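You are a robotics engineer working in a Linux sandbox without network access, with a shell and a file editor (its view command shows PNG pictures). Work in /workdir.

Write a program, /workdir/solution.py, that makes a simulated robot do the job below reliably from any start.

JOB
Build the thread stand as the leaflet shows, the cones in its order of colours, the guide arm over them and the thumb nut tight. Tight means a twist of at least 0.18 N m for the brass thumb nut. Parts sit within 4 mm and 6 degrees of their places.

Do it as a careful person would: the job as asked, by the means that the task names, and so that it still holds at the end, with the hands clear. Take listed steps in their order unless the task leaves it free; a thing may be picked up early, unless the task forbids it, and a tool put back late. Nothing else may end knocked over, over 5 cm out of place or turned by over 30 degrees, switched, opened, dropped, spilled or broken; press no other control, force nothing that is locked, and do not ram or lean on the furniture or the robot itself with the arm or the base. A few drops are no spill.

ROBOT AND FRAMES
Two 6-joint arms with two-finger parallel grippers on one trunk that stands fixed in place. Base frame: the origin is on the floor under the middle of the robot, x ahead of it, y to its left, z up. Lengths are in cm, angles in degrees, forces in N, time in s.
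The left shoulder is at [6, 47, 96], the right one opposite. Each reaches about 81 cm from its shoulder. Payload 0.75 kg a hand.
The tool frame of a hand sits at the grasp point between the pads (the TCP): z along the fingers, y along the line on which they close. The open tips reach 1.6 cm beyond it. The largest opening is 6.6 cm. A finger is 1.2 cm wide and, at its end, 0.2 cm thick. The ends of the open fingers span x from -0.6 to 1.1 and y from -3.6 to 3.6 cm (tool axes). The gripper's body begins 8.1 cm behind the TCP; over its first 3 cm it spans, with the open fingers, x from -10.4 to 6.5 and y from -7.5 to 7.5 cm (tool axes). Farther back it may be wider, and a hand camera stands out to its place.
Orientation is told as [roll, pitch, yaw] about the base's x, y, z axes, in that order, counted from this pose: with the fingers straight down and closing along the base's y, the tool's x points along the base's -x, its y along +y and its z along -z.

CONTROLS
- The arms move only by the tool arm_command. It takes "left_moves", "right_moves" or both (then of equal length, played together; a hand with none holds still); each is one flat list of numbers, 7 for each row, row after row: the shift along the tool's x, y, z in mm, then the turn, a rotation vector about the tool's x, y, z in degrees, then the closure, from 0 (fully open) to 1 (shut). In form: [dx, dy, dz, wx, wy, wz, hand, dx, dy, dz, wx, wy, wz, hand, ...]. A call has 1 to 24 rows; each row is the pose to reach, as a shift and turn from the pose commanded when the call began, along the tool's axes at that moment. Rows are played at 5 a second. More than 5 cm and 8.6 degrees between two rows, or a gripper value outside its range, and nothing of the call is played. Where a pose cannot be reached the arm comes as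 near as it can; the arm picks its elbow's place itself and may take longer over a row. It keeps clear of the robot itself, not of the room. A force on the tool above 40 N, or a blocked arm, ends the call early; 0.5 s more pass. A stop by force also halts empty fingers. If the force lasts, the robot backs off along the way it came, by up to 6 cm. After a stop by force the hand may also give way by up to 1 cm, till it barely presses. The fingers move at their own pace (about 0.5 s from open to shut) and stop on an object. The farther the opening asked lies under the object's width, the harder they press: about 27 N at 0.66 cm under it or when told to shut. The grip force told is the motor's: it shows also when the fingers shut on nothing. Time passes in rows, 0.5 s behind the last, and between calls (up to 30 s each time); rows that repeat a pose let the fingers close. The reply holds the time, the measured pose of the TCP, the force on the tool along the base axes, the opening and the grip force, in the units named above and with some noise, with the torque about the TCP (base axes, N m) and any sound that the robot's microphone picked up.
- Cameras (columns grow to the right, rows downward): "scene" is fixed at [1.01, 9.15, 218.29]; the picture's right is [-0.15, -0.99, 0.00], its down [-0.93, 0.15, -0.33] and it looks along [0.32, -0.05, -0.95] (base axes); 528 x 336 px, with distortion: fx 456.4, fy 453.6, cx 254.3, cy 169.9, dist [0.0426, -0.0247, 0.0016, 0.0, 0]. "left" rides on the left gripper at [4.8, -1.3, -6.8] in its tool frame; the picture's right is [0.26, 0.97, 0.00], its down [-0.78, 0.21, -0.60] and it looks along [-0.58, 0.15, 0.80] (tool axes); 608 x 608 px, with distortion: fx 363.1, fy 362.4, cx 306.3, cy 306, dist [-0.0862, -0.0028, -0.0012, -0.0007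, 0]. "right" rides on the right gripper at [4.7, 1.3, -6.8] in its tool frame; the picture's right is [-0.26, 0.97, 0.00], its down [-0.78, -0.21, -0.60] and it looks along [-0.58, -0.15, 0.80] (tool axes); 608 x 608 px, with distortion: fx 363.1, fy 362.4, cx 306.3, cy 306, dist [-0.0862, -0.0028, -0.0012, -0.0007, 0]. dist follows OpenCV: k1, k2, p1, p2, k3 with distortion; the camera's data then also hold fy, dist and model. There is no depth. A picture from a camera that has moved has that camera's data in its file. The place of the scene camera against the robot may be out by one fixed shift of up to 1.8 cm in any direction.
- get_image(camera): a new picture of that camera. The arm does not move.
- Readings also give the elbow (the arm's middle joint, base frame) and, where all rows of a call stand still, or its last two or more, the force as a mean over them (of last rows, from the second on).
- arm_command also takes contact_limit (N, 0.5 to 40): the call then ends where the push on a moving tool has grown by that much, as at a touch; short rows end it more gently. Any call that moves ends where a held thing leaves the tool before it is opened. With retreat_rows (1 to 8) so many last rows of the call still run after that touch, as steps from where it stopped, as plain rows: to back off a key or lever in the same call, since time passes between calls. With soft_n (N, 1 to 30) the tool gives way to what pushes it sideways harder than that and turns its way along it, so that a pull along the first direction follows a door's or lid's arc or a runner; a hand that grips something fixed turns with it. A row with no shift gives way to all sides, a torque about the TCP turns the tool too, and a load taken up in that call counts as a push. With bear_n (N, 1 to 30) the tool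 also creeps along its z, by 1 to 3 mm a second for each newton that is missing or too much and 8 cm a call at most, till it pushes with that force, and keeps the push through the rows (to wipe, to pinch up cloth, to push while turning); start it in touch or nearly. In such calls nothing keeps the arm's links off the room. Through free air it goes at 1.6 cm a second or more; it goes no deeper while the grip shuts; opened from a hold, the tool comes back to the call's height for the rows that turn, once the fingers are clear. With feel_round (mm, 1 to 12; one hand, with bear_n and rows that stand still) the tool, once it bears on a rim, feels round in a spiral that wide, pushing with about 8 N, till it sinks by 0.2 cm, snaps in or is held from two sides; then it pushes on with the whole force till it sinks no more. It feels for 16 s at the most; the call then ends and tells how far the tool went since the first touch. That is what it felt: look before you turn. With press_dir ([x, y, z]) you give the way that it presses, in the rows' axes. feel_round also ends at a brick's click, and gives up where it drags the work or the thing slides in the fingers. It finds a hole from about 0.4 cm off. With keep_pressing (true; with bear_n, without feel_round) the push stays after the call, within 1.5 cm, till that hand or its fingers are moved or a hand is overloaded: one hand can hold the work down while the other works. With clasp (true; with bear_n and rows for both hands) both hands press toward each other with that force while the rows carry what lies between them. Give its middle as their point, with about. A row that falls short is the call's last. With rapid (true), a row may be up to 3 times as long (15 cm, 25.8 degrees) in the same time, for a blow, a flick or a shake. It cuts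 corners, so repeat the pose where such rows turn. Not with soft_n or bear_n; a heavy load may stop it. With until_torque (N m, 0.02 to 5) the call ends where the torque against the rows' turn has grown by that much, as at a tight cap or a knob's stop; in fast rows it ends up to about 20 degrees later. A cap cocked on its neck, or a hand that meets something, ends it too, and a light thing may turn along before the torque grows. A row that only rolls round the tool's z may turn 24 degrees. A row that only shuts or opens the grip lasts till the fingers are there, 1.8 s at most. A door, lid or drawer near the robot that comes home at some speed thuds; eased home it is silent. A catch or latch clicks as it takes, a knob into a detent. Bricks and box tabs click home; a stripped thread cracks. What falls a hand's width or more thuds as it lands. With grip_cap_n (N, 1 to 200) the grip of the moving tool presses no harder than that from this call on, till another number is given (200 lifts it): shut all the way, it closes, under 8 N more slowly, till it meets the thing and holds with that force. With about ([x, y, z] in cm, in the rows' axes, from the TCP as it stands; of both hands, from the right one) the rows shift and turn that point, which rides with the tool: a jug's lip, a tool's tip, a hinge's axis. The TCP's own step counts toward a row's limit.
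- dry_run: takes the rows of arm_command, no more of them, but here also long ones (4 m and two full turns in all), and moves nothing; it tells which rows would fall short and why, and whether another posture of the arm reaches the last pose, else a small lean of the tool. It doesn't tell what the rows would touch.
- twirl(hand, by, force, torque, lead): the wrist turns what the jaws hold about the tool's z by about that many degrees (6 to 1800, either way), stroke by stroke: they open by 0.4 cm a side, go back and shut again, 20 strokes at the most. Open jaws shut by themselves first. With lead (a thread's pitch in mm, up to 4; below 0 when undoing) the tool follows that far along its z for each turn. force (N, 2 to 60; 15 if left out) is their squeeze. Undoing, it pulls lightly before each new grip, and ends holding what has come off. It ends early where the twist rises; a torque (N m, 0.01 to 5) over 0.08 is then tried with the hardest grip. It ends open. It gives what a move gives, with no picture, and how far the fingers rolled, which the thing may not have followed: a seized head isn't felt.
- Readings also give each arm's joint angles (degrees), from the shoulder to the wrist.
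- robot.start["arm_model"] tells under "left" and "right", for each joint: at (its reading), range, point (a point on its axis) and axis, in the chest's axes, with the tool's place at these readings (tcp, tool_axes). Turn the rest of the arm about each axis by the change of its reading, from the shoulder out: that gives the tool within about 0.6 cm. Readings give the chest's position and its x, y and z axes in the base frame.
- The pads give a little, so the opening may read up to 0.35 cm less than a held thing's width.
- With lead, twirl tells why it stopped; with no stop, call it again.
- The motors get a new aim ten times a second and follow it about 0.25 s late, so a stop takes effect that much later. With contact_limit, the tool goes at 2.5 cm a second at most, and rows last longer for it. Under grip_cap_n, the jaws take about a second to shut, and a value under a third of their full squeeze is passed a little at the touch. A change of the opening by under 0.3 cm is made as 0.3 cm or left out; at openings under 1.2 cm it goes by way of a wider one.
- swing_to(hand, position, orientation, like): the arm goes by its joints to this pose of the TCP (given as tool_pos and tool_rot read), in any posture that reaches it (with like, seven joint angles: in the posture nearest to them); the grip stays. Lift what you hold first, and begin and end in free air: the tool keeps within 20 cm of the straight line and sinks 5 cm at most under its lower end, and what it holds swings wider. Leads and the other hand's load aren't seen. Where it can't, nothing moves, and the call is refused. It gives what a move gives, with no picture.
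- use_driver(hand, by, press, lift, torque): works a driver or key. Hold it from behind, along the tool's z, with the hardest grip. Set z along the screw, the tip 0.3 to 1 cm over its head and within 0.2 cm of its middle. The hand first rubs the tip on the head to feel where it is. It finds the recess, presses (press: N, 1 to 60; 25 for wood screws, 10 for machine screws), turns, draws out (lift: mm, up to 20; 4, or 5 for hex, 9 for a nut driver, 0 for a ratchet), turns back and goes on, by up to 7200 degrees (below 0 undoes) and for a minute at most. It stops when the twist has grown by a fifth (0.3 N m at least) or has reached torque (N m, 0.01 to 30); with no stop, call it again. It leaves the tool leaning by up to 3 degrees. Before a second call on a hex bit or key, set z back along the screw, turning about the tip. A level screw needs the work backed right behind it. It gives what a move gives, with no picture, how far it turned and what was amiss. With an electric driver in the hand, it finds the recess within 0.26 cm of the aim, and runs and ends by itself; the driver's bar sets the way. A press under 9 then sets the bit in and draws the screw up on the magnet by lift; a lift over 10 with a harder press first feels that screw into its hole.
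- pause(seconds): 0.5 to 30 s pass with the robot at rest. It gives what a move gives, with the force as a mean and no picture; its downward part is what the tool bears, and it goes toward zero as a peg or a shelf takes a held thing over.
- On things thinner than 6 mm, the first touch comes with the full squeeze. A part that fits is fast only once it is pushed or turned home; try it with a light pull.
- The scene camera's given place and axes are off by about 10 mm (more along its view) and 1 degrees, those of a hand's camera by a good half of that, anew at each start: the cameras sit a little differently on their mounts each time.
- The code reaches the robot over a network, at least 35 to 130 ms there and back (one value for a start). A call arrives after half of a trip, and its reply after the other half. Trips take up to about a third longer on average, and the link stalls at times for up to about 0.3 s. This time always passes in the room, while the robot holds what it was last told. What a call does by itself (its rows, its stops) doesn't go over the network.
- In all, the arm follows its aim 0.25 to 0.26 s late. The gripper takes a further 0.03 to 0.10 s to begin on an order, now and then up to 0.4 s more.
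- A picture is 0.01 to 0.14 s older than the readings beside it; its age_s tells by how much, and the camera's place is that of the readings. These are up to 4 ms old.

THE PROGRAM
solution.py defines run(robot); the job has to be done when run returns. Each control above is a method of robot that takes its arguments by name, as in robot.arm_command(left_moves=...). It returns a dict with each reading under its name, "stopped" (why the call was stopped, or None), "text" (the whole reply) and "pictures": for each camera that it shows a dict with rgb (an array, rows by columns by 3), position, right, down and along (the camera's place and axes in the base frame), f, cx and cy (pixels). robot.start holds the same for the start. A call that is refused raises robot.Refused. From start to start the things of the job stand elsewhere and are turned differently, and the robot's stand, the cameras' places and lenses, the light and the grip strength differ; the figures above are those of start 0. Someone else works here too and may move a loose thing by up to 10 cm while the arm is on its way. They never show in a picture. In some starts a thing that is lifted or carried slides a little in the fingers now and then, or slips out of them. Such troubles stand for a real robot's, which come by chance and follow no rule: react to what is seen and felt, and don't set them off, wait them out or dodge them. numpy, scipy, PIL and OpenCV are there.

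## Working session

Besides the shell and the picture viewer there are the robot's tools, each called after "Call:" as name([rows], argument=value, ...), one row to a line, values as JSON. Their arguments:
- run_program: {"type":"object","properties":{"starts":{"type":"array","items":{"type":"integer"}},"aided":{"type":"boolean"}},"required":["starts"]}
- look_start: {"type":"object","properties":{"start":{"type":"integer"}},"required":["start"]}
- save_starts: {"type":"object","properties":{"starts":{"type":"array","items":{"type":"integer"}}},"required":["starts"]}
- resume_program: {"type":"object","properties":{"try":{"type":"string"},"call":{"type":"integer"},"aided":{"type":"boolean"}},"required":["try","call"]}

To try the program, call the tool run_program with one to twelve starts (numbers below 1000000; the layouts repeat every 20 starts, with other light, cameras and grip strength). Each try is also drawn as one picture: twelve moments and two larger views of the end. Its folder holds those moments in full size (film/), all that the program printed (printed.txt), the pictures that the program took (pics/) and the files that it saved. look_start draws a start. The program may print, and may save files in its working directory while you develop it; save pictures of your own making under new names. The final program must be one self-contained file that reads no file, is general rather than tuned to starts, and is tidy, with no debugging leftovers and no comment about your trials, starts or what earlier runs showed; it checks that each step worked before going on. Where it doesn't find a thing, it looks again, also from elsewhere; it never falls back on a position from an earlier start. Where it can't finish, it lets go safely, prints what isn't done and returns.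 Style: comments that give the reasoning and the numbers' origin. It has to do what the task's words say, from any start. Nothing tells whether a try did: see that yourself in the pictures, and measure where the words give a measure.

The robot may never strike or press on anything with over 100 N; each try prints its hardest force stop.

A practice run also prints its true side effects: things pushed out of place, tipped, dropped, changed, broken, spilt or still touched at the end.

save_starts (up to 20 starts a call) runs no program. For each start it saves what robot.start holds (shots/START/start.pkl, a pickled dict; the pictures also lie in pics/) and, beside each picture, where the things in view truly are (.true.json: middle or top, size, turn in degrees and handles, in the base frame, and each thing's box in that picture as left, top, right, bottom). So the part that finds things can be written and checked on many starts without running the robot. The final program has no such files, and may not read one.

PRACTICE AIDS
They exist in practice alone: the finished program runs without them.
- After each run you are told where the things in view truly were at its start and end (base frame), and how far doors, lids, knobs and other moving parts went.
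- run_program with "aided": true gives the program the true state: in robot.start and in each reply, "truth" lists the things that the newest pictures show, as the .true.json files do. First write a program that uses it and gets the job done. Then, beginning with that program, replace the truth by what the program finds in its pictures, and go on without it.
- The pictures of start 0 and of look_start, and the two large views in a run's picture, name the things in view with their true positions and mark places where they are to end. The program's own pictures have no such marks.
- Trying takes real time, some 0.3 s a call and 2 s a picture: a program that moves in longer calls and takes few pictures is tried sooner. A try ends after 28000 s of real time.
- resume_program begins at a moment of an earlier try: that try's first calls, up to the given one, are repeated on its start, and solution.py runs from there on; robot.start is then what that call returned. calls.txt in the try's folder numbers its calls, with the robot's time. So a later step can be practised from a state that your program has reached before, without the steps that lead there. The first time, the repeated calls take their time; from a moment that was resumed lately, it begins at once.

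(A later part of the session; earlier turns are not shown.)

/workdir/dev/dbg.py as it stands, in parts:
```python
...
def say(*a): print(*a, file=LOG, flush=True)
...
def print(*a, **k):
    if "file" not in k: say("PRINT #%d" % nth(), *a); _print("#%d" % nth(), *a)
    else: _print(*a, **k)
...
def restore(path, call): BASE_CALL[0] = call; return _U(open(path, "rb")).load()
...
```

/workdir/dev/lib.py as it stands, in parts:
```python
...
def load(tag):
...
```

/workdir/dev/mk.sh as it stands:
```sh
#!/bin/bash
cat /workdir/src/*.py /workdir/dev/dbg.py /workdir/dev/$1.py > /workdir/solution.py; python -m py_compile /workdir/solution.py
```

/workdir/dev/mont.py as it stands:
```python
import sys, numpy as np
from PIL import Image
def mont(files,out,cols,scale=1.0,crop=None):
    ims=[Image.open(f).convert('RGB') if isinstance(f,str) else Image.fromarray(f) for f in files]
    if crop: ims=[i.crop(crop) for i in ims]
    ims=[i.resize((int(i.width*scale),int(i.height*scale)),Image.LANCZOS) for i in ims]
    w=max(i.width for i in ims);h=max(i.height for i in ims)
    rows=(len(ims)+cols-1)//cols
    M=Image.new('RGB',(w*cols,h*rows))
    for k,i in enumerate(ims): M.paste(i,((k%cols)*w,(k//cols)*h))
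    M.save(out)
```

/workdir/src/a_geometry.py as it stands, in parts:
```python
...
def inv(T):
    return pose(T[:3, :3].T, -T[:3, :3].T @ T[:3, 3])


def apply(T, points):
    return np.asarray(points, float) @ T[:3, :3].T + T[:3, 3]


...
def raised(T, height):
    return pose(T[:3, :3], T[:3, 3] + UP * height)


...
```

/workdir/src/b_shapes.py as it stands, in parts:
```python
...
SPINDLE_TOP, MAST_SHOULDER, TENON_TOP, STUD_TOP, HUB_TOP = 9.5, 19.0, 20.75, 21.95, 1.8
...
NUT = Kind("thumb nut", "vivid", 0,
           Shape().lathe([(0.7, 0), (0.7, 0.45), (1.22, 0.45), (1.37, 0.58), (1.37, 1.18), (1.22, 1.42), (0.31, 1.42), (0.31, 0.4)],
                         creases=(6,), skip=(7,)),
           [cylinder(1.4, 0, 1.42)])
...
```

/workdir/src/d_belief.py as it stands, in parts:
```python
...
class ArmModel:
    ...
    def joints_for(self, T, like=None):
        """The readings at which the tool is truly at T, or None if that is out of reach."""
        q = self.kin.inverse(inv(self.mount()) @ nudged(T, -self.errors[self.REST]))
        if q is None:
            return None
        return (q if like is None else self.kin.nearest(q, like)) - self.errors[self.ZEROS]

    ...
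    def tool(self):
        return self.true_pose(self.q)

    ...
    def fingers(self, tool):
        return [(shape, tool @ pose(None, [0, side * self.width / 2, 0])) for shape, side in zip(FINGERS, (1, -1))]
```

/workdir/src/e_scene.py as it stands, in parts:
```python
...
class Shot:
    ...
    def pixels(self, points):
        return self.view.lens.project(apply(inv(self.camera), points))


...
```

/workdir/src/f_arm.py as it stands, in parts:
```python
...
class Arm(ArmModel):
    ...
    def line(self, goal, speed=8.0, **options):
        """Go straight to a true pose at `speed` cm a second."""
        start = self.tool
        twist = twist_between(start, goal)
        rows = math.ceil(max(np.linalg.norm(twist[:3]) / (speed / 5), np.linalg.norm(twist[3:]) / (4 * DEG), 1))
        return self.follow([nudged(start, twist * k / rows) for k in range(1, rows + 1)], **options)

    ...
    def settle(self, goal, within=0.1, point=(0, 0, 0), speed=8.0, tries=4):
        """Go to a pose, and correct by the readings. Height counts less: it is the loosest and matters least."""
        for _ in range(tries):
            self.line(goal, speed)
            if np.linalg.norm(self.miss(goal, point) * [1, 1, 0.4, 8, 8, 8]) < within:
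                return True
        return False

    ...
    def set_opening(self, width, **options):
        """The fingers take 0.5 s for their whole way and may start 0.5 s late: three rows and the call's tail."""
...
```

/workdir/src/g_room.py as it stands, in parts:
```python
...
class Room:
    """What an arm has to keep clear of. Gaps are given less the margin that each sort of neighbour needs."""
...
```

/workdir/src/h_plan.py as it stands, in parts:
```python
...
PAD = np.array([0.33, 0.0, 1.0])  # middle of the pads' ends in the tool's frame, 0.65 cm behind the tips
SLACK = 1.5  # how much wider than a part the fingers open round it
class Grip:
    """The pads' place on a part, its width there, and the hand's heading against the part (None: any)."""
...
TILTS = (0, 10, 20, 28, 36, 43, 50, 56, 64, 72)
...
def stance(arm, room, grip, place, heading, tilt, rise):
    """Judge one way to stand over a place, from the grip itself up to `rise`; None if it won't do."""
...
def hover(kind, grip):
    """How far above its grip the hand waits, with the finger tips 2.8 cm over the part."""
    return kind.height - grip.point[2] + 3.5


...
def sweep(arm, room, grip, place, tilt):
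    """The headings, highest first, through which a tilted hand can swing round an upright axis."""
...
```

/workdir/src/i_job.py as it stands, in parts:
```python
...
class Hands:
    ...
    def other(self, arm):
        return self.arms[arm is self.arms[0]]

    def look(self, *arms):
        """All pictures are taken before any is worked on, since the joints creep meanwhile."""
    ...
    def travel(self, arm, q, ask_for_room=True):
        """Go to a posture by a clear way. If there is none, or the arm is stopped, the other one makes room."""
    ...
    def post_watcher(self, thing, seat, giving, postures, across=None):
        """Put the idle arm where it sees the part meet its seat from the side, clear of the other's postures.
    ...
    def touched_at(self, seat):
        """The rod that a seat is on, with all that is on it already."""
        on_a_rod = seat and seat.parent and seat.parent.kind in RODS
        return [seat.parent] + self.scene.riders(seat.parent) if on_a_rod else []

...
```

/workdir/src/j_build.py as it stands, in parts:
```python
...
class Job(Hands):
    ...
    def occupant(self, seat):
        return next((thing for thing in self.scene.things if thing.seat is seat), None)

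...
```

```bash
cd /workdir/dev; cat > tw.py <<'EOF'
import sys,pickle,glob,numpy as np,re
run=glob.glob('/workdir/runs/'+sys.argv[1]+'*')[0]; log=[l for l in pickle.load(open(run+'/log.pkl','rb')) if 'refused' not in l[2]]
first=[int(m) for m in re.findall(r'CHECKPOINT tighten call (\d+)',open(run+'/dbg.txt').read())]
base=int(sys.argv[2]) if len(sys.argv)>2 else 0
first=first[0]-base if first else 0
last=None; out=[]; mz=[]
for k in range(first,len(log)):
    n,kw,r=log[k]
    if n=='arm_command':
        side='right' if 'right_moves' in kw else 'left'
        rows=np.reshape(kw[side+'_moves'],(-1,7))
        if np.abs(rows[-1,3:6]).max()>12: mz.append('%s%.2f'%('c' if rows[-1,6]>0.9 else 'o',r[side+'_torque'][2]))
    if n=='get_image':
        t=[t for t in r.get('truth',[]) if 'nut' in t['name']]
        g=[t for t in r.get('truth',[]) if 'guide' in t['name']]
        if t:
            y=t[0]['yaw']; c=t[0]['centre']
            print(k+base,' '.join(mz),'| d%.0f'%(0 if last is None else (y-last+180)%360-180),'z%.3f'%c[2],np.round(c[:2],2),'g%.1f'%g[0]['yaw'] if g else ''); last=y; mz=[]
EOF
python tw.py 017_start41 | awk 'NR<4 || NR>17' | cut -c1-110
```

```text
648  | d0 z97.100 [50.3 -5. ] g-90.0
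657 o-0.11 o0.16 o-0.14 o0.12 o-0.12 o0.14 o-0.14 | d0 z97.100 [50.3 -5. ] g-90.0
663 c0.16 o-0.13 | d-127 z97.100 [50.5 -5. ] g-92.0
757 c0.17 o-0.19 | d-128 z96.500 [50.5 -5. ] g-92.0
763 c0.16 o-0.13 | d-125 z96.500 [50.4 -5. ] g-92.0
773 o0.00 o0.04 | d-12 z96.500 [50.2 -5. ] g-90.0
783 o-0.08 o0.15 o-0.15 o0.07 o-0.13 o0.14 o-0.15 | d0 z96.500 [50.2 -5. ] g-90.0
789 c0.28 o-0.12 | d-47 z96.500 [50.5 -5. ] g-93.0
796 c0.18 o-0.12 | d-1 z96.500 [50.5 -5. ] g-93.0
802 c0.08 o-0.14 | d0 z96.500 [50.2 -5. ] g-90.0
808 c0.25 o-0.16 | d-36 z96.500 [50.5 -5. ] g-93.0
814 c0.27 o-0.14 | d-1 z96.500 [50.5 -5. ] g-93.0
820 c0.22 o-0.10 | d0 z96.500 [50.5 -5. ] g-93.0
826 c0.25 o-0.13 | d0 z96.500 [50.5 -5. ] g-93.0
832 c0.22 o-0.13 | d1 z96.500 [50.3 -5. ] g-91.0
838 c0.21 o-0.13 | d-2 z96.500 [50.5 -5. ] g-93.0
844 c0.27 o-0.12 | d0 z96.500 [50.5 -5. ] g-93.0
850 c0.24 o-0.13 | d0 z96.500 [50.5 -5. ] g-93.0
856 c0.24 o-0.15 | d0 z96.500 [50.5 -5. ] g-93.0
862 c0.25 o-0.13 | d0 z96.500 [50.5 -5. ] g-93.0
868 c0.24 o-0.11 | d0 z96.500 [50.5 -5. ] g-93.0
874 c0.28 o-0.12 | d-1 z96.500 [50.5 -5. ] g-93.0
881 c0.22 o-0.10 | d-27 z96.500 [50.5 -5. ] g-93.0
887 c0.21 o-0.14 | d0 z96.500 [50.5 -5. ] g-93.0
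893 c0.24 o-0.13 | d0 z96.500 [50.5 -5. ] g-93.0
899 c0.25 o0.07 | d0 z96.500 [50.5 -5. ] g-93.0
905 c0.22 o-0.16 | d0 z96.500 [50.5 -5. ] g-93.0
911 c0.26 o-0.08 | d0 z96.500 [50.5 -5. ] g-93.0
917 c0.19 o-0.19 | d0 z96.500 [50.5 -5. ] g-93.0
923 c0.20 o-0.17 | d0 z96.500 [50.5 -5. ] g-93.0
929 c0.21 o-0.15 | d0 z96.500 [50.5 -5. ] g-93.0
935 c0.18 o-0.17 | d0 z96.500 [50.5 -5. ] g-93.0
941 c0.25 o-0.12 | d0 z96.500 [50.5 -5. ] g-93.0
947 c0.27 o-0.18 | d0 z96.500 [50.5 -5. ] g-93.0
953 c0.24 o-0.14 | d0 z96.500 [50.5 -5. ] g-93.0
959 c0.23 o-0.15 | d0 z96.500 [50.5 -5. ] g-93.0
965 c0.23 o-0.16 | d0 z96.500 [50.5 -5. ] g-93.0
971 c0.22 o-0.17 | d0 z96.500 [50.5 -5. ] g-93.0
977 c0.25 o-0.14 | d0 z96.500 [50.5 -5. ] g-93.0
983 c0.20 o-0.14 | d0 z96.500 [50.5 -5. ] g-93.0
989 c0.19 o-0.16 | d0 z96.500 [50.5 -5. ] g-93.0
995 c0.25 o-0.12 | d0 z96.500 [50.5 -5. ] g-93.0
1001 c0.25 o-0.15 | d0 z96.500 [50.5 -5. ] g-93.0
1012 c0.23 o0.00 | d0 z96.500 [50.5 -5. ] g-93.0
1021 o-0.15 o0.11 o-0.15 o0.12 o-0.13 o0.07 o-0.15 | d0 z96.500 [50.5 -5. ] g-93.0
1027 c0.25 o-0.14 | d0 z96.500 [50.5 -5. ] g-93.0
1033 c0.24 o-0.16 | d0 z96.500 [50.5 -5. ] g-93.0
1039 c0.16 o-0.18 | d0 z96.500 [50.5 -5. ] g-93.0
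1045 c0.19 o-0.12 | d0 z96.500 [50.5 -5. ] g-93.0
1051 c0.25 o-0.17 | d0 z96.500 [50.5 -5. ] g-93.0
1057 c0.24 o-0.14 | d0 z96.500 [50.5 -5. ] g-93.0
1063 c0.23 o-0.12 | d0 z96.500 [50.5 -5. ] g-93.0
1069 c0.22 o-0.15 | d0 z96.500 [50.5 -5. ] g-93.0
1076 c0.24 o-0.08 | d0 z96.500 [50.5 -5. ] g-93.0
1082 c0.26 o-0.17 | d0 z96.500 [50.5 -5. ] g-93.0
1088 c0.25 o-0.11 | d0 z96.500 [50.5 -5. ] g-93.0
1094 c0.24 o-0.12 | d0 z96.500 [50.5 -5. ] g-93.0
1100 c0.24 o-0.13 | d0 z96.500 [50.5 -5. ] g-93.0
1106 c0.23 o-0.10 | d0 z96.500 [50.5 -5. ] g-93.0
1112 c0.24 o-0.15 | d0 z96.500 [50.5 -5. ] g-93.0
1118 c0.25 o-0.11 | d0 z96.500 [50.5 -5. ] g-93.0
1129 c-0.10 o-0.02 | d2 z96.500 [50.2 -4.8] g-91.0
1139 o-0.15 o0.07 o-0.12 o0.12 o-0.06 o0.14 o-0.18 | d0 z96.500 [50.2 -4.8] g-91.0
1145 c0.25 o-0.14 | d-2 z96.500 [50.5 -5. ] g-93.0
1151 c0.24 o-0.14 | d0 z96.500 [50.5 -5. ] g-93.0
1157 c0.35 o-0.18 | d-37 z96.500 [50.4 -5. ] g-92.0
1164 c0.31 o-0.14 | d0 z96.500 [50.4 -5. ] g-93.0
1170 c0.35 o-0.14 | d0 z96.500 [50.4 -5. ] g-92.0
1176 c0.29 o-0.15 | d0 z96.500 [50.4 -5. ] g-92.0
1182 c0.36 o-0.14 | d0 z96.500 [50.4 -5. ] g-92.0
1190 c0.32 o-0.03 | d0 z96.500 [50.4 -5. ] g-92.0
1194  | d0 z96.500 [50.4 -5. ] g-92.0
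```

```bash
cd /workdir/dev; for s in 47 48 50; do echo == $s; grep -A4 "CHECKPOINT tighten" ../runs/017_start$s/dbg.txt | grep "swing" | tail -1; python tw.py 017_start$s | (head -3; tail -12) | cut -c1-110; python tw.py 017_start$s | tail -12| cut -c1-110; done
```

```text
== 47
   #583 swing r [43. 28. 64. -1. 53. -0.] miss [ 0.01  0.21 -0.13  0.04  0.12 -0.18]
585  | d0 z97.100 [50.2 -5. ] g-90.0
594 o-0.13 o0.12 o-0.14 o0.12 o-0.10 o0.14 o-0.14 | d0 z97.100 [50.2 -5. ] g-90.0
601 c0.14 o-0.14 | d-127 z97.100 [50.4 -5. ] g-91.0
675 c0.14 o-0.09 | d-126 z96.600 [50.5 -5. ] g-92.0
681 c0.18 o-0.13 | d-125 z96.600 [50.2 -5. ] g-90.0
687 c0.10 o-0.15 | d-124 z96.600 [50.4 -5. ] g-92.0
694 c0.14 o-0.06 | d-122 z96.500 [50.3 -5. ] g-91.0
700 c0.15 o-0.11 | d-124 z96.500 [50.5 -5. ] g-93.0
707 c0.27 o-0.13 | d-61 z96.500 [50.5 -5. ] g-93.0
713 c0.31 o-0.10 | d-1 z96.500 [50.4 -5. ] g-93.0
719 c0.30 o-0.14 | d-2 z96.500 [50.5 -5. ] g-93.0
725 c0.31 o-0.13 | d-1 z96.500 [50.4 -5. ] g-93.0
731 c0.35 o-0.15 | d-1 z96.500 [50.5 -5. ] g-93.0
740 c0.36 o-0.02 | d-2 z96.500 [50.5 -5. ] g-93.0
744  | d0 z96.500 [50.5 -5. ] g-93.0
== 48
   #691 swing r [47. 30. 64.  0. 42. -3.] miss [-0.09 -0.26  0.31  0.24  0.33 -0.07]
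693 o-0.01 | d0 z97.100 [50.2  0. ] g-90.0
703 o-0.14 o0.10 o-0.16 o0.12 o-0.16 o0.13 o-0.11 | d0 z97.100 [50.2  0. ] g-90.0
709 c0.19 o-0.12 | d-110 z97.100 [50.3  0. ] g-90.0
771 c0.17 o-0.14 | d-114 z96.800 [50.3  0. ] g-91.0
777 c0.16 o-0.12 | d-110 z96.700 [50.3  0. ] g-90.0
784 c0.19 o-0.16 | d-110 z96.700 [50.2  0. ] g-90.0
791 c0.18 o-0.12 | d-117 z96.700 [50.4  0. ] g-92.0
797 c0.00 o-0.16 | d-112 z96.600 [50.4  0. ] g-91.0
803 c0.16 o-0.15 | d-110 z96.600 [50.4  0. ] g-92.0
809 c0.14 o-0.18 | d-111 z96.600 [50.4  0. ] g-91.0
816 c-0.10 o-0.14 | d-111 z96.500 [50.3  0. ] g-90.0
823 c0.21 o-0.11 | d-112 z96.500 [50.4  0. ] g-92.0
829 c0.31 o-0.18 | d-39 z96.500 [50.5  0. ] g-94.0
839 c0.38 o-0.04 | d-4 z96.500 [50.5  0. ] g-94.0
843  | d0 z96.500 [50.5  0. ] g-94.0
== 50
   #729 swing r [45. 30. 64.  4. 42. -3.] miss [-0.08  0.16  0.01  0.19  0.27  0.2 ]
694  | d0 z97.100 [50.3  0. ] g-90.0
703 o-0.12 o0.15 o-0.10 o0.12 o-0.09 o0.10 o-0.16 | d0 z97.100 [50.3  0. ] g-90.0
709 c0.20 o-0.13 | d-112 z97.100 [50.3  0. ] g-91.0
792 c0.14 o-0.15 | d-112 z96.800 [50.3  0. ] g-90.0
799 c0.15 o-0.06 | d-111 z96.700 [50.3  0. ] g-91.0
805 c0.11 o-0.16 | d-111 z96.700 [50.2  0. ] g-90.0
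811 c0.13 o-0.10 | d-115 z96.700 [50.2  0. ] g-90.0
817 c0.15 o-0.11 | d-112 z96.600 [50.2  0. ] g-90.0
823 c0.14 o-0.12 | d-110 z96.600 [50.2  0. ] g-90.0
830 c0.17 o-0.13 | d-112 z96.600 [50.3  0. ] g-91.0
836 c0.21 o-0.19 | d-112 z96.500 [50.3  0. ] g-91.0
842 c0.14 o-0.13 | d-111 z96.500 [50.4  0. ] g-92.0
848 c0.39 o-0.10 | d-59 z96.500 [50.4  0. ] g-93.0
856 c0.41 o0.02 | d0 z96.500 [50.2  0. ] g-92.0
860  | d0 z96.500 [50.2  0. ] g-92.0
```

```bash
cd /workdir/dev; cat ov.py; python ov.py 017_start41 3 1.0 296:100,0,508,408 352:100,0,508,408 358:100,0,508,408
```

```text
import sys,glob,cv2,numpy as np,os
from mont import mont
# usage: ov.py run cols scale N[:x0,y0,x1,y1] ...   overlays of a run
if os.path.exists('/workdir/v/a.png'): os.remove('/workdir/v/a.png')
run=sorted(glob.glob(f'/workdir/runs/{sys.argv[1]}*'))[0]; cols=int(sys.argv[2]); sc=float(sys.argv[3]); ims=[]
for n in sys.argv[4:]:
    crop=None
    if ':' in n: n,c=n.split(':'); crop=[int(x) for x in c.split(',')]
    im=cv2.imread(f'{run}/o{int(n):03d}.jpg')[...,::-1]
    if crop: im=im[crop[1]:crop[3],crop[0]:crop[2]]
    im=cv2.resize(np.ascontiguousarray(im),None,fx=sc,fy=sc,interpolation=cv2.INTER_AREA if sc<1 else cv2.INTER_CUBIC)
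    cv2.putText(im,n,(3,14),0,.5,(255,255,0),1); ims.append(im)
mont(ims,'/workdir/v/a.png',cols)
```

View /workdir/v/a.png

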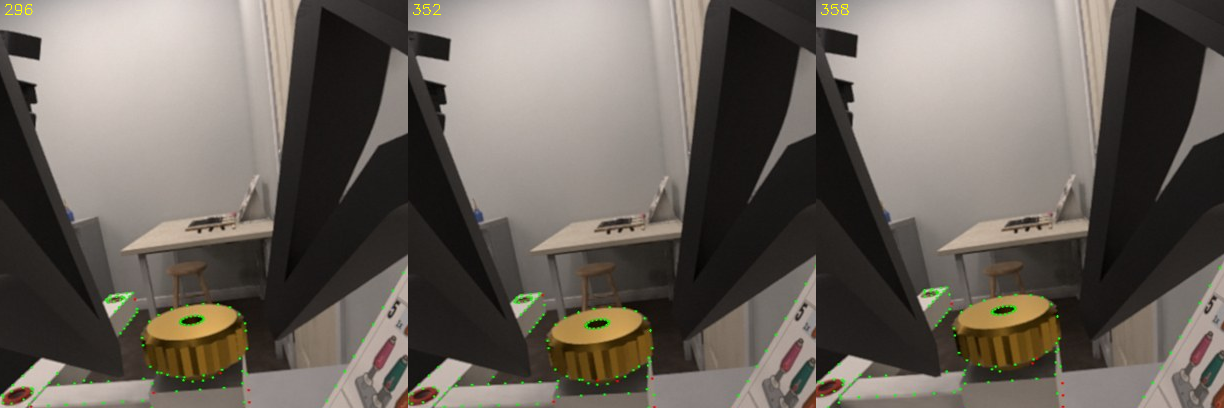

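```bash
cd /workdir/dev; python - <<'EOF'
import pickle
log=[l for l in pickle.load(open('/workdir/runs/017_start41/log.pkl','rb')) if 'refused' not in l[2]]
print(log[1139][2]['truth'])
print(log[1138][2]['text'])
print(log[1142][2]['right_tool_rot'])
EOF
cat > m7.py <<'EOF'
def main(robot):
    job, = restore("/workdir/runs/017_start41/ck_tighten.pkl", 1124)
    self = job
    scene, seat = self.scene, self.seats[NUT][0]
    nut, grip, home = self.occupant(seat), Grip((0, 0, 1.2), 2.74), MAST_SHOULDER + HUB_TOP
    room = Room(scene, self.touched_at(seat))
    options = [(sweep(arm, room, grip, seat.at(home), tilt), arm, tilt) for arm in self.arms for tilt in TILTS]
    options = [(headings, arm, tilt) for headings, arm, tilt in options
               if len(headings) > 4 and stance(arm, room, grip, nut.place, np.median(headings), tilt, hover(NUT, grip))]
    say([(a.side, t, h.min(), h.max()) for h, a, t in options])
    headings, arm, tilt = max(options, key=lambda option: np.ptp(option[0]) - 1.2 * option[2])
    say("TILT", tilt)
    middle, stroke = np.median(headings), headings[::2]
    def at(heading, height=0.0): return raised(grip.tool(nut.place, heading, tilt), height)
    st = stance(arm, room, grip, nut.place, middle, tilt, hover(NUT, grip))
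    self.post_watcher(nut, seat, st, [st.joints[0]])
    w = self.other(arm)
    self.travel(arm, arm.joints_for(at(middle, hover(NUT, grip))))
    arm.set_opening(grip.width + SLACK, grip_cap_n=27)
    self.look(arm, w)
    arm.settle(at(middle), 0.1, PAD, speed=5)
    for k in range(2):
        self.look(arm, w)
        arm.settle(at(middle), 0.1, PAD, speed=5)
    def pic(name):
        shots = self.look(arm, w)
        for sh in shots:
            im = sh.view.rgb.astype(np.uint8).copy()
            cv2.imwrite(name + sh.arm.side[0] + "_raw.png", im[..., ::-1])
            pts = [sh.pixels(apply(place, shape.pieces[-1][2])) for shape, place in arm.fingers(arm.tool)]
            pickle.dump((pts, sh.pixels(apply(nut.place, NUT.shape.points)), sh.camera, arm.tool, nut.place, arm.width, sh.view.lens.f, sh.view.lens.c, sh.view.lens.dist), open(name + sh.arm.side[0] + ".pkl", "wb"))
        say(name, "nut in tool", apply(inv(arm.tool), apply(nut.place, grip.point)))
    pic("open")
    arm.set_opening(0)
    pic("shut")
    arm.set_opening(grip.width + SLACK)
    arm.line(at(middle, hover(NUT, grip)))
EOF
./mk.sh m7
```

```text
[{'name': 'spindle', 'centre': [44.6, -5.0, 79.8], 'size': [0.8, 0.8, 9.5], 'yaw': -67.0, 'tilt': 1, 'foot_top_z': [75.0, 84.5]}, {'name': 'cone dish', 'centre': [44.6, -5.1, 78.0], 'size': [6.0, 6.0, 1.6], 'yaw': 163.0, 'tilt': 0, 'foot_top_z': [77.2, 78.8]}, {'name': 'tapered sleeve', 'centre': [44.5, 4.5, 80.4], 'size': [3.3, 3.3, 3.2], 'yaw': -145.0, 'tilt': 0, 'foot_top_z': [78.8, 82.0]}, {'name': 'overlock cone', 'centre': [44.5, 4.5, 82.5], 'size': [5.6, 5.3, 10.0], 'yaw': -40.0, 'tilt': 0, 'foot_top_z': [77.5, 87.5]}, {'name': 'spindle', 'centre': [44.5, -14.5, 79.8], 'size': [0.8, 0.8, 9.5], 'yaw': -75.0, 'tilt': 0, 'foot_top_z': [75.0, 84.5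]}, {'name': 'cone dish', 'centre': [44.5, 4.5, 78.0], 'size': [6.0, 6.0, 1.6], 'yaw': -163.0, 'tilt': 0, 'foot_top_z': [77.2, 78.8]}, {'name': 'tapered sleeve', 'centre': [44.5, -14.5, 80.4], 'size': [3.3, 3.3, 3.2], 'yaw': -54.0, 'tilt': 0, 'foot_top_z': [78.8, 82.0]}, {'name': 'overlock cone', 'centre': [44.5, -5.1, 82.5], 'size': [5.6, 5.3, 10.0], 'yaw': 77.0, 'tilt': 0, 'foot_top_z': [77.5, 87.5]}, {'name': 'spindle', 'centre': [44.5, 4.5, 79.8], 'size': [0.8, 0.8, 9.5], 'yaw': -13.0, 'tilt': 0, 'foot_top_z': [75.0, 84.5]}, {'name': 'cone dish', 'centre': [44.6, -14.5, 78.0], 'size': [6.0, 6.0, 1.6], 'yaw': -73.0, 'tilt': 0, 'foot_top_z': [77.2, 78.8]}, {'name': 'tapered sleeve', 'centre': [44.6, -5.1, 80.4], 'size': [3.3, 3.3, 3.2], 'yaw': -77.0, 'tilt': 0, 'foot_top_z': [78.8, 82.0]}, {'name': 'overlock cone', 'centre': [44.6, -14.5, 82.5], 'size': [5.6, 5.3, 10.0], 'yaw': -140.0, 'tilt': 0, 'foot_top_z': [77.5, 87.5]}, {'name': 'square mast', 'centre': [50.4, -4.9, 86.0], 'size': [1.2, 1.2, 22.0], 'yaw': -90.0, 'tilt': 1, 'foot_top_z': [75.0, 97.0]}, {'name': 'thread guide arm', 'centre': [47.5, -4.9, 94.9], 'size': [21.4, 7.9, 1.8], 'yaw': -91.0, 'tilt': 1, 'foot_top_z': [93.8, 95.9]}, {'name': 'brass thumb nut', 'centre': [50.2, -4.8, 96.5], 'size': [2.8, 2.8, 1.4], 'yaw': 19.0, 'tilt': 1, 'foot_top_z': [95.8, 97.2]}, {'name': 'thread stand leaflet', 'centre': [64.5, -7.1, 87.3], 'size': [42.0, 19.3, 26.5], 'yaw': -89.0, 'tilt': 0, 'foot_top_z': [74.0, 100.5]}]
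clock: 2060.3
left_tool_pos: [22.02, 33.65, 107.98]
left_tool_rot: [-1.2, -0.1, -22.7]
left_wrist_force: [-0.6, 0.6, 0.3]
left_torque: [0.02, 0.04, -0.02]
left_width: 6.6
left_grasp_force: 0.1
left_joint angles: [38.7, -28.6, 0.0, 113.3, 1.1, 94.9, 16.1]
left_elbow: [-1.1, 52.71, 125.21]
right_tool_pos: [50.74, -5.55, 98.77]
right_tool_rot: [3.9, -39.2, 100.6]
right_wrist_force: [-14.0, -7.8, -3.9]
right_torque: [0.01, -0.19, -0.18]
right_width: 4.2
right_grasp_force: 0.1
right_joint angles: [31.2, 49.9, 0.0, 33.6, 38.0, 86.0, -69.9]
right_elbow: [28.88, -33.12, 110.8]
right joints allow a turn about the tool's z of: [240.0, -100.0]
chest position: [-0.0, 0.0, 96.01]
chest axes: [[1.0, 0.0, 0.0], [0.0, 1.0, 0.0], [0.0, 0.0, 1.0]]
[2.7, -32.7, -23.9]
```

Call:
resume_program(try="017_start41", call=1124, aided=true)

```text
start 41: the program ran to its end; ended at 2071 s after 24 calls; force stops 0; side effects: none; picture: runs/018_start41/film.png
truly, at the start (base frame, cm): spindle middle [50.0, -25.0, 79.3], turned -90.0 degrees; cone dish middle [30.1, 15.9, 74.8], turned -172.0 degrees; tapered sleeve middle [27.2, 24.7, 75.6], turned -106.0 degrees; overlock cone middle [41.7, 26.7, 79.0], turned -18.0 degrees; spindle middle [50.0, -29.5, 79.3], turned -90.0 degrees; cone dish middle [39.1, 14.1, 74.8], turned -161.0 degrees; tapered sleeve middle [29.7, 4.7, 75.6], turned -28.0 degrees; overlock cone middle [62.7, 27.4, 79.0], turned 112.0 degrees; spindle middle [50.0, -34.0, 79.3], turned -90.0 degrees; cone dish middle [37.5, -0.3, 74.8], turned -108.0 degrees; tapered sleeve middle [46.8, 13.4, 75.6], turned -64.0 degrees; overlock cone middle [33.7, 24.3, 79.0], turned -96.0 degrees; square mast middle [50.0, -39.5, 85.6], turned -90.0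 degrees; thread guide arm middle [40.5, -32.5, 74.9], turned -102.0 degrees; brass thumb nut middle [33.4, -10.1, 74.7], turned 110.0 degrees; thread stand leaflet middle [64.5, -7.1, 87.3], turned -89.0 degrees
truly, at the end (base frame, cm): cone dish middle [44.5, -5.0, 78.0], turned 158.0 degrees; overlock cone middle [44.5, 4.5, 82.5], turned -41.0 degrees; cone dish middle [44.5, 4.5, 78.0], turned -162.0 degrees; tapered sleeve middle [53.9, -7.9, 76.1], turned -74.0 degrees; overlock cone middle [44.6, -5.1, 82.5], turned 77.0 degrees; cone dish middle [44.5, -14.6, 78.0], turned -72.0 degrees; overlock cone middle [44.7, -14.7, 82.5], turned -140.0 degrees; square mast middle [51.4, -17.4, 75.3], turned 17.0 degrees; thread guide arm middle [50.3, -10.9, 77.4], turned -88.0 degrees; brass thumb nut middle [52.4, 5.1, 74.7], turned -74.0 degrees; thread stand leaflet middle [64.7, -7.1, 87.3], turned -89.0 degrees
```

```bash
cd /workdir/runs; awk '/CHECKPOINT tighten/{f=1} f' 017_start42/dbg.txt | grep -v "^    o" | head -24 | cut -c1-170; echo; awk '/CHECKPOINT arm/{f=1} /CHECKPOINT nut/{f=0} f' 017_start42/dbg.txt | grep -v "^    o" | cut -c1-190
```

```text
CHECKPOINT tighten call 649
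   #650 swing l [ 36. -29. 113.   6.  97.  13.] miss [ 0.04 -0.16 -0.11 -0.02 -0.07  0.06]
   #651 swing r [42. 40. 35. -3. 63. -4.] miss [ 0.09  0.25 -0.57  0.27  0.39 -0.3 ]
   #652 swing r [42. 27. 73. -3. 28. -3.] miss [-0.14  0.28 -0.71  0.64  0.51 -0.79]
   #653 open r 4.2 t842 F[9.2, 7.8, 0.6] M[-0.2, 0.14, -0.01] w4.25 g0
   offset [-0.19 -0.1  21.47] lean 0.2 yaw -0.0 entry 21.95 height 21.45
   #655 line r z24.6 miss [-0.05  0.02 -0.3 ] [-0.21  0.2  -0.09] t844 F[0.8, 0.8, 2.6] M[-0.16, 0.21, 0.0] w4.25 g0
TROUBLE in follow 656 Trouble the right arm can't follow the path
PRINT #656 the right arm can't follow the path
   #656 open l 6.6 t847 F[-2.1, 2.1, -2.5] M[0.01, 0.12, -0.04] w6.60 g0
   #656 open r 4.2 t847 F[-16.0, -7.4, -2.4] M[0.05, -0.14, -0.13] w4.25 g0
   #657 line r z26.9 miss [-0.06  0.03  0.16] [-0.12 -0.21  0.19] t848 F[-0.3, -0.4, 0.4] M[0.06, 0.02, -0.02] w4.25 g0
CHECKPOINT tighten call 658
   #659 swing l [ 36. -29. 113.   6.  97.  13.] miss [-0.    0.07  0.1  -0.04  0.03  0.02]
   #660 swing r [ 34.  25.  45.  18.  73. -32.] miss [-0.19  0.28 -0.62  0.41  0.22 -0.4 ]
   #661 swing r [42. 27. 73. -3. 28. -3.] miss [-0.1  -0.12 -0.35  0.31  0.35 -0.15]
   #662 open r 4.2 t856 F[1.7, 0.6, 3.8] M[-0.15, 0.19, -0.03] w4.25 g0
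   offset [-0.2  -0.11 21.47] lean 0.3 yaw -0.0 entry 21.95 height 21.45
   #664 line r z24.6 miss [ 0.04 -0.04 -0.32] [-0.12  0.16  0.  ] t858 F[1.3, 1.2, 3.4] M[-0.19, 0.15, 0.01] w4.25 g0
TROUBLE in follow 664 Trouble the right arm can't follow the path
PRINT #664 the right arm can't follow the path
   #664 open l 6.6 t858 F[1.7, -1.8, 2.1] M[-0.02, -0.1, 0.04] w6.60 g0
   #664 open r 4.2 t858 F[1.3, 1.2, 3.4] M[-0.19, 0.15, 0.01] w4.25 g0
   #665 line r z27.4 miss [ 0.1  -0.05  0.32] [-0.01 -0.33 -0.15] t860 F[1.3, 1.7, -4.4] M[0.19, -0.1, -0.06] w4.25 g0

CHECKPOINT arm call 500
   #501 swing l [ 23.  43.  46.  56.  75. -74.] miss [-0.02  0.22 -0.06  0.28 -0.1  -0.36]
   #502 swing l [ 26.  45.  45.  55.  71. -73.] miss [-0.03 -0.24 -0.19  0.09  0.02 -0.42]
   #502 open l 6.6 t674 F[-14.9, 7.3, -2.5] M[-0.05, 0.13, -0.2] w6.60 g0
TAKE #502 guid13 [ 47.49 -27.25  -0.  ] right tilt 36 heading 5 grip [-3.3   0.    1.05] cost 1.1 cpu 256
   #503 swing r [ 50.  43.  22. -29.  88.  40.] miss [-0.12 -0.29  0.45  0.02 -0.32 -0.16]
   #504 swing r [  36.    6.  126.  130.  -26. -114.] miss [-0.05 -0.04  0.1  -0.45  0.39  0.28]
   #505 swing r [ 36.  20. 129.  84. -20. -65.] miss [-0.09 -0.34  0.06 -0.01 -0.4   0.02]
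   #505 open r 2.7 t682 F[0.1, 1.4, 2.1] M[-0.09, -0.1, -0.14] w2.72 g0
   #507 line r z4.1 miss [ 0.09  0.07 -0.06] [ 0.12 -0.15 -0.12] t684 F[-0.7, -1.8, 3.5] M[0.1, 0.15, 0.03] w2.72 g0
   #509 line r z2.1 miss [0.25 0.24 0.08] [ 0.28 -0.13  0.09] t686 F[-1.3, -2.2, 3.8] M[0.07, 0.16, 0.04] w2.72 g0
   #510 line r z2.1 miss [0.25 0.23 0.12] [ 0.26 -0.21  0.06] t687 F[-3.1, -1.2, 2.9] M[-0.01, -0.02, -0.02] w2.72 g0
   #511 line r z2.1 miss [0.24 0.22 0.12] [ 0.25 -0.21  0.06] t688 F[-2.4, -1.0, 4.1] M[0.02, 0.01, -0.03] w2.72 g0
   #512 line r z2.1 miss [0.23 0.22 0.11] [ 0.25 -0.16  0.08] t689 F[-1.8, -0.7, 3.8] M[-0.02, -0.04, 0.0] w2.72 g0
   #514 line r z2.1 miss [0.22 0.21 0.11] [ 0.25 -0.18  0.04] t691 F[-3.0, -1.4, 3.4] M[0.02, 0.0, -0.03] w2.72 g0
   #515 line r z2.1 miss [0.21 0.2  0.11] [ 0.25 -0.18  0.04] t692 F[-1.5, -1.5, 3.2] M[-0.03, 0.02, -0.06] w2.72 g0
   #516 line r z2.1 miss [0.2  0.2  0.12] [ 0.25 -0.17  0.03] t692 F[-1.2, -1.1, 3.7] M[0.0, 0.0, -0.04] w2.72 g0
   #517 line r z2.1 miss [0.2  0.19 0.12] [ 0.25 -0.18  0.02] t694 F[-1.0, -0.7, 3.0] M[0.02, -0.01, -0.03] w2.72 g0
   #518 open r 0.0 t695 F[-1.5, -1.4, 2.5] M[0.05, 0.06, 0.06] w1.09 g23
   #519 line r z4.9 miss [-0.07  0.07  0.07] [-0.01  0.19  0.32] t696 F[3.8, 3.4, -5.7] M[-0.12, -0.16, -0.06] w1.09 g22
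   held #520 o222r+0.69/3/0.7 o223r+0.66/7/0.6 [0.05 0.01 1.02] pitch 35.7 roll -0.3 sd [0.04 0.03 0.05]
PUT #520 [55.46 -4.92 20.  ] heading 0 cost 1.0 watcher True
   #521 swing r [  36.    8.  127.  124.  -24. -107.] miss [ 0.07  0.21  0.76 -1.13 -0.15  0.99]
REFUSED swing_to it found no way there; nothing moved
REFUSED swing_to it found no way there; nothing moved
REFUSED swing_to it found no way there; nothing moved
   #522 swing r [ 38.  12. 118. 104. -13. -86.] miss [-0.07 -0.13  0.79  0.79 -0.36 -0.62]
   #523 swing r [ 40.  16. 108.  84.  -1. -67.] miss [ 0.06 -0.17  0.86  6.91 -0.95 -6.69]
   #523 swing r [ 40.  16. 108.  84.  -1. -67.] miss [ 0.06 -0.17  0.86  6.91 -0.95 -6.69]
REFUSED swing_to it found no way there; nothing moved
   #524 swing r [ 42.  20.  98.  68.  10. -51.] miss [-0.08 -0.15  1.05  1.52 -0.79 -1.37]
   #525 swing r [ 44.  24.  88.  46.  22. -28.] miss [-0.14 -0.16  0.87  0.12 -0.48  0.13]
   #525 swing r [ 44.  24.  88.  46.  22. -28.] miss [-0.14 -0.16  0.87  0.12 -0.48  0.13]
   #525 swing r [ 44.  24.  88.  46.  22. -28.] miss [-0.14 -0.16  0.87  0.12 -0.48  0.13]
   #526 swing r [ 52.  39.  48. -31.  69.  51.] miss [-0.09 -0.17  0.83  0.08 -0.3  -0.18]
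   #526 swing r [ 52.  39.  48. -31.  69.  51.] miss [-0.09 -0.17  0.83  0.08 -0.3  -0.18]
   held #528 o224r+0.67/3/0.6 o225l+0.63/4/0.9 [0.07 0.01 1.  ] pitch 35.8 roll -0.3 sd [0.03 0.02 0.04]
  LINEUP #528 [-0.  0.  0.]
   #529 line r z25.3 miss [ 0.07  0.03 -0.04] [ 0.09 -0.32  0.03] t709 F[10.2, 13.3, 1.9] M[-0.11, 0.18, -0.09] w1.09 g24
   #530 line r z25.3 miss [-0.04  0.05  0.13] [0.03 0.1  0.12] t710 F[10.5, 14.1, 2.7] M[-0.16, 0.18, -0.11] w1.09 g23
   #531 line r z25.3 miss [-0.02  0.07  0.09] [-0.03  0.13  0.21] t711 F[9.8, 12.9, 1.5] M[-0.07, 0.18, -0.04] w1.09 g23
   held #533 o226r+0.69/2/0.5 o227l+0.65/2/1.3 [0.07 0.01 0.99] pitch 35.9 roll -0.4 sd [0.03 0.02 0.04]
   #534 line r z23.9 miss [0.17 0.08 0.3 ] [ 0.19 -0.32 -0.01] t714 F[2.8, 4.0, 3.2] M[-0.12, 0.14, -0.13] w1.09 g22
   held #536 o228r+0.72/3/0.4 o229l+0.69/3/0.5 [0.07 0.02 1.  ] pitch 35.8 roll -0.4 sd [0.03 0.02 0.04]
   offset [-0.14 -0.08 20.71] lean 0.4 yaw -1.1 entry 21.95 height 19.00
  LINEUP #536 [-0.  0.  0.]
   #537 line r z24.1 miss [0.11 0.05 0.09] [-0.12 -0.05  0.18] t717 F[9.3, 12.6, 0.4] M[-0.07, 0.15, -0.09] w1.09 g23
   #538 line r z24.1 miss [0.21 0.19 0.27] [ 0.43 -0.37  0.05] t719 F[-8.5, -12.3, -3.8] M[0.13, -0.17, 0.11] w1.09 g23
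   #539 line r z24.1 miss [0.18 0.18 0.3 ] [ 0.44 -0.38  0.07] t720 F[-7.1, -8.7, -1.8] M[0.03, -0.07, 0.02] w1.09 g23
   held #541 o230r+0.71/2/0.4 o231l+0.69/2/1.0 [0.07 0.02 0.99] pitch 35.8 roll -0.4 sd [0.03 0.02 0.04]
   #542 line r z24.1 miss [0.06 0.02 0.18] [ 0.19 -0.14 -0.02] t722 F[9.9, 13.1, 0.4] M[-0.12, 0.14, -0.15] w1.09 g23
   #543 line r z24.1 miss [0.05 0.01 0.16] [ 0.14 -0.1  -0.05] t723 F[8.4, 11.8, 0.7] M[-0.09, 0.13, -0.11] w1.09 g23
   #544 line r z24.1 miss [0.05 0.03 0.14] [ 0.2  -0.06 -0.02] t724 F[9.2, 12.5, 1.0] M[-0.14, 0.14, -0.12] w1.09 g23
   held #546 o232r+0.70/2/0.4 o233l+0.69/2/0.9 [0.07 0.02 0.99] pitch 35.8 roll -0.4 sd [0.03 0.02 0.04]
   #547 line r z24.1 miss [0.1  0.03 0.1 ] [ 0.29 -0.03  0.16] t726 F[8.8, 11.4, 0.4] M[-0.17, 0.07, -0.13] w1.09 g23
   #548 line r z24.1 miss [0.1  0.04 0.07] [ 0.29 -0.02  0.16] t727 F[8.2, 11.6, 0.5] M[-0.16, 0.05, -0.09] w1.09 g23
   #549 line r z24.1 miss [0.1  0.05 0.05] [ 0.3  -0.03  0.14] t728 F[8.0, 11.0, -0.4] M[-0.17, 0.04, -0.13] w1.09 g23
   held #551 o234r+0.69/2/0.3 o235l+0.69/2/0.4 [0.07 0.02 1.  ] pitch 35.8 roll -0.4 sd [0.03 0.02 0.04]
   #552 line r z24.1 miss [ 0.13 -0.01  0.1 ] [ 0.02  0.18 -0.11] t730 F[9.0, 13.1, 2.1] M[-0.16, 0.05, -0.12] w1.09 g23
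   #553 line r z24.1 miss [0.17 0.12 0.34] [ 0.43 -0.11 -0.26] t732 F[-7.3, -9.4, -3.0] M[0.13, -0.14, 0.13] w1.09 g23
   #554 line r z24.1 miss [0.15 0.12 0.33] [ 0.42 -0.11 -0.25] t733 F[-6.0, -7.9, -2.4] M[0.08, -0.15, 0.11] w1.09 g23
   held #556 o236r+0.71/2/0.3 o237l+0.70/2/0.5 [0.07 0.02 1.  ] pitch 35.8 roll -0.4 sd [0.03 0.02 0.04]
   #557 line r z22.7 miss [ 0.01 -0.09 -0.44] [-0.44  0.02  0.23] t736 F[1.3, 1.4, 2.5] M[-0.15, 0.14, -0.14] w1.09 g23
   held #559 o238r+0.71/3/0.5 o239l+0.69/3/0.7 [0.07 0.02 1.  ] pitch 35.8 roll -0.4 sd [0.03 0.02 0.04]
   offset [-0.01 -0.02 20.23] lean 0.8 yaw -0.5 entry 21.95 height 19.00
   #560 line r z21.7 miss [-0.17  0.02 -0.68] [-0.72  0.63  0.53] t738 F[0.3, 0.4, 4.1] M[-0.12, 0.18, -0.22] w1.09 g23
   held #562 o240r+0.70/3/0.6 o241l+0.70/3/0.6 [0.07 0.02 1.  ] pitch 35.8 roll -0.4 sd [0.03 0.02 0.04]
   offset [ 0.02  0.01 19.43] lean 1.2 yaw -0.6 entry 21.95 height 19.00
   #563 line r z21.2 miss [-0.04 -0.05 -1.13] [-0.59  0.96  0.29] t741 F[-4.5, -0.6, 7.1] M[-0.21, 0.06, -0.3] w1.09 g23
   held #565 o242r+0.71/2/1.6 o243l+0.70/3/2.2 [0.07 0.02 1.02] pitch 35.6 roll -0.3 sd [0.03 0.02 0.04]
   offset [ 0.03  0.04 19.4 ] lean 1.4 yaw -0.9 entry 21.95 height 19.00
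   #566 line r z20.7 miss [-0.18 -0.29 -1.58] [-1.42  1.16  0.41] t745 F[-3.3, 1.5, 10.5] M[0.01, 0.06, -0.35] w1.12 g23
   held #568 o244r+0.67/4/3.2 o245l-0.36/3/2.0 [0.07 0.05 0.99] pitch 35.2 roll -0.3 sd [0.04 0.03 0.05]
   offset [ 0.04  0.21 19.32] lean 2.6 yaw -0.8 entry 21.95 height 19.00
TROUBLE in put 568 Trouble the guide arm doesn't go home
PRINT #568 the guide arm doesn't go home; trying again
   #569 line r z24.6 miss [-0.08  0.15  0.74] [ 0.58 -0.43 -0.33] t748 F[-0.6, -0.7, -5.0] M[0.11, -0.14, 0.09] w1.12 g23
   #570 line r z26.4 miss [-0.01  0.05  0.43] [ 0.28 -0.17 -0.24] t750 F[-1.7, -2.2, -5.8] M[0.11, -0.16, 0.07] w1.12 g23
   #571 line r z28.5 miss [-0.01  0.12  0.34] [ 0.58 -0.05 -0.25] t751 F[-10.1, -13.1, -4.3] M[0.07, -0.16, 0.11] w1.09 g23
   #572 line r z30.7 miss [0.11 0.12 0.23] [ 0.41 -0.28 -0.15] t753 F[-9.9, -13.2, -6.3] M[0.1, -0.17, 0.08] w1.09 g23
   #573 line r z33.0 miss [-0.   -0.01  0.29] [ 0.42 -0.21 -0.23] t754 F[-10.8, -12.5, -7.5] M[0.08, -0.21, 0.05] w1.09 g24
   held #574 o245l-0.36/3/2.0 o246r+0.70/7/2.3 [0.07 0.03 0.99] pitch 36.1 roll 0.6 sd [0.05 0.03 0.05]
   #575 swing l [ 31.  26.  55.  37.  71. -46.] miss [-0.06  0.48 -0.41  0.17  0.44 -0.2 ]
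   #576 swing l [ 35.   5.  88.  25.  54. -31.] miss [-0.14  0.4  -0.02  0.33  0.13 -0.41]
   #576 open l 6.6 t758 F[9.7, -5.9, 3.8] M[0.11, 0.22, -0.1] w6.60 g0
PUT #576 [55.74 -4.77 20.  ] heading 4 cost 1.0 watcher True
   #577 swing r [ 51.  38.  50. -29.  66.  47.] miss [-0.02  0.42 -0.69  0.01  0.28 -0.29]
JUMP #579 guid13
   held #579 o247r+0.70/5/1.2 o248l+0.60/5/3.5 [0.09 0.02 0.96] pitch 39.0 roll -1.5 sd [0.04 0.03 0.05]
  LINEUP #579 [-0.  0.  0.]
   #580 line r z25.3 miss [-0.11 -0.02  0.04] [-0.07 -0.27  0.07] t762 F[10.4, 14.2, 1.6] M[-0.09, 0.14, -0.09] w1.09 g23
   #581 line r z25.3 miss [-0.12  0.02  0.18] [-0.01 -0.09  0.17] t763 F[9.6, 12.0, 1.4] M[-0.06, 0.18, -0.06] w1.09 g23
   #582 line r z25.3 miss [-0.05  0.05  0.24] [ 0.35  0.09 -0.08] t764 F[4.1, 4.0, -2.3] M[-0.02, -0.04, -0.01] w1.09 g23
   held #584 o249r+0.67/2/0.3 o250l+0.66/1/0.7 [0.08 0.02 0.97] pitch 39.0 roll -1.5 sd [0.04 0.03 0.05]
   #585 line r z25.3 miss [0.06 0.13 0.24] [ 0.26 -0.23  0.13] t766 F[3.7, 2.6, -2.1] M[-0.09, 0.06, -0.06] w1.09 g23
   #586 line r z25.3 miss [0.07 0.11 0.18] [ 0.4  -0.28 -0.15] t767 F[-1.6, -2.1, -6.1] M[0.11, -0.14, 0.1] w1.09 g23
   #587 line r z25.3 miss [0.07 0.11 0.14] [ 0.32 -0.23 -0.03] t768 F[6.1, 8.0, -0.3] M[-0.15, 0.05, -0.09] w1.09 g23
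   held #589 o251r+0.66/2/0.5 o252l+0.64/1/0.5 [0.08 0.02 0.98] pitch 38.9 roll -1.5 sd [0.04 0.03 0.05]
   #590 line r z25.3 miss [0.   0.12 0.1 ] [ 0.26 -0.01 -0.06] t771 F[-0.8, -0.5, 0.8] M[-0.11, -0.02, -0.01] w1.09 g23
   #591 line r z25.3 miss [-0.01  0.11  0.19] [ 0.28 -0.03 -0.06] t772 F[-4.9, -7.0, -1.7] M[0.03, -0.13, 0.05] w1.09 g23
   #592 line r z25.3 miss [-0.01  0.11  0.19] [ 0.29 -0.04 -0.05] t773 F[-5.3, -7.9, -1.7] M[0.03, -0.09, 0.07] w1.09 g23
   held #594 o253r+0.66/2/0.7 o254l+0.64/1/0.7 [0.08 0.01 0.98] pitch 38.9 roll -1.5 sd [0.04 0.03 0.05]
   #595 line r z25.3 miss [-0.    0.06  0.2 ] [ 0.33 -0.04 -0.18] t775 F[-4.7, -6.5, -2.1] M[0.0, -0.14, 0.06] w1.09 g23
   #596 line r z25.3 miss [0.01 0.01 0.13] [ 0.02  0.03 -0.03] t776 F[8.4, 10.9, 0.5] M[-0.07, 0.04, -0.04] w1.09 g23
   held #598 o255r+0.66/2/0.9 o256l+0.64/1/0.6 [0.08 0.01 0.97] pitch 38.9 roll -1.5 sd [0.04 0.03 0.05]
   #599 line r z24.0 miss [ 0.02  0.02 -0.06] [-0.19  0.06  0.  ] t779 F[2.6, 3.3, 3.7] M[-0.07, 0.17, -0.1] w1.09 g23
   held #601 o257r+0.68/3/0.5 o258l+0.63/1/0.8 [0.09 0.02 0.97] pitch 38.9 roll -1.3 sd [0.04 0.03 0.04]
   offset [-0.04 -0.03 20.99] lean 0.1 yaw 1.0 entry 21.95 height 19.00
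  LINEUP #601 [-0.  0.  0.]
   #602 line r z24.1 miss [0.01 0.22 0.41] [ 0.28 -0.28 -0.02] t782 F[-7.5, -12.3, -3.5] M[0.1, -0.05, 0.1] w1.09 g23
   #603 line r z24.1 miss [-0.04  0.13  0.26] [-0.04 -0.02  0.23] t782 F[0.6, 0.4, 1.5] M[-0.1, 0.16, -0.14] w1.09 g23
   #604 line r z24.1 miss [0.02 0.05 0.27] [-0.04 -0.03  0.14] t784 F[-5.4, -8.1, -0.8] M[0.06, 0.0, 0.09] w1.09 g23
   held #606 o259r+0.69/2/0.3 o260l+0.63/1/0.5 [0.08 0.02 0.97] pitch 38.9 roll -1.3 sd [0.04 0.02 0.04]
   #607 line r z22.8 miss [ 0.05 -0.   -0.1 ] [-0.22 -0.05 -0.02] t786 F[1.6, 2.5, 2.7] M[-0.11, 0.18, -0.11] w1.09 g23
   held #609 o261r+0.69/3/0.7 o262l+0.65/1/0.6 [0.08 0.02 0.97] pitch 38.9 roll -1.2 sd [0.04 0.02 0.04]
   offset [-0.07  0.02 19.9 ] lean 0.0 yaw 0.3 entry 21.95 height 19.00
   #610 line r z21.7 miss [ 0.01 -0.02 -0.27] [-0.09  0.12 -0.14] t789 F[-3.1, -3.3, 2.6] M[0.04, -0.02, -0.02] w1.09 g23
   held #612 o263r+0.70/3/0.5 o264l+0.66/1/0.3 [0.08 0.02 0.98] pitch 38.9 roll -1.2 sd [0.04 0.02 0.04]
   offset [-0.06  0.03 19.02] lean 0.2 yaw 0.8 entry 21.95 height 19.00
   #613 open r 2.7 t792 F[-2.6, -3.1, 0.2] M[0.05, -0.01, 0.02] w2.69 g0
   #614 line r z26.8 miss [ 0.01 -0.02  0.01] [ 0.09  0.03 -0.16] t794 F[-0.9, -1.6, -4.9] M[0.12, -0.1, 0.14] w2.69 g0
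   offset [-0.14  0.02 19.01] lean 2.6 yaw -0.5 entry 21.95 height 19.00
```

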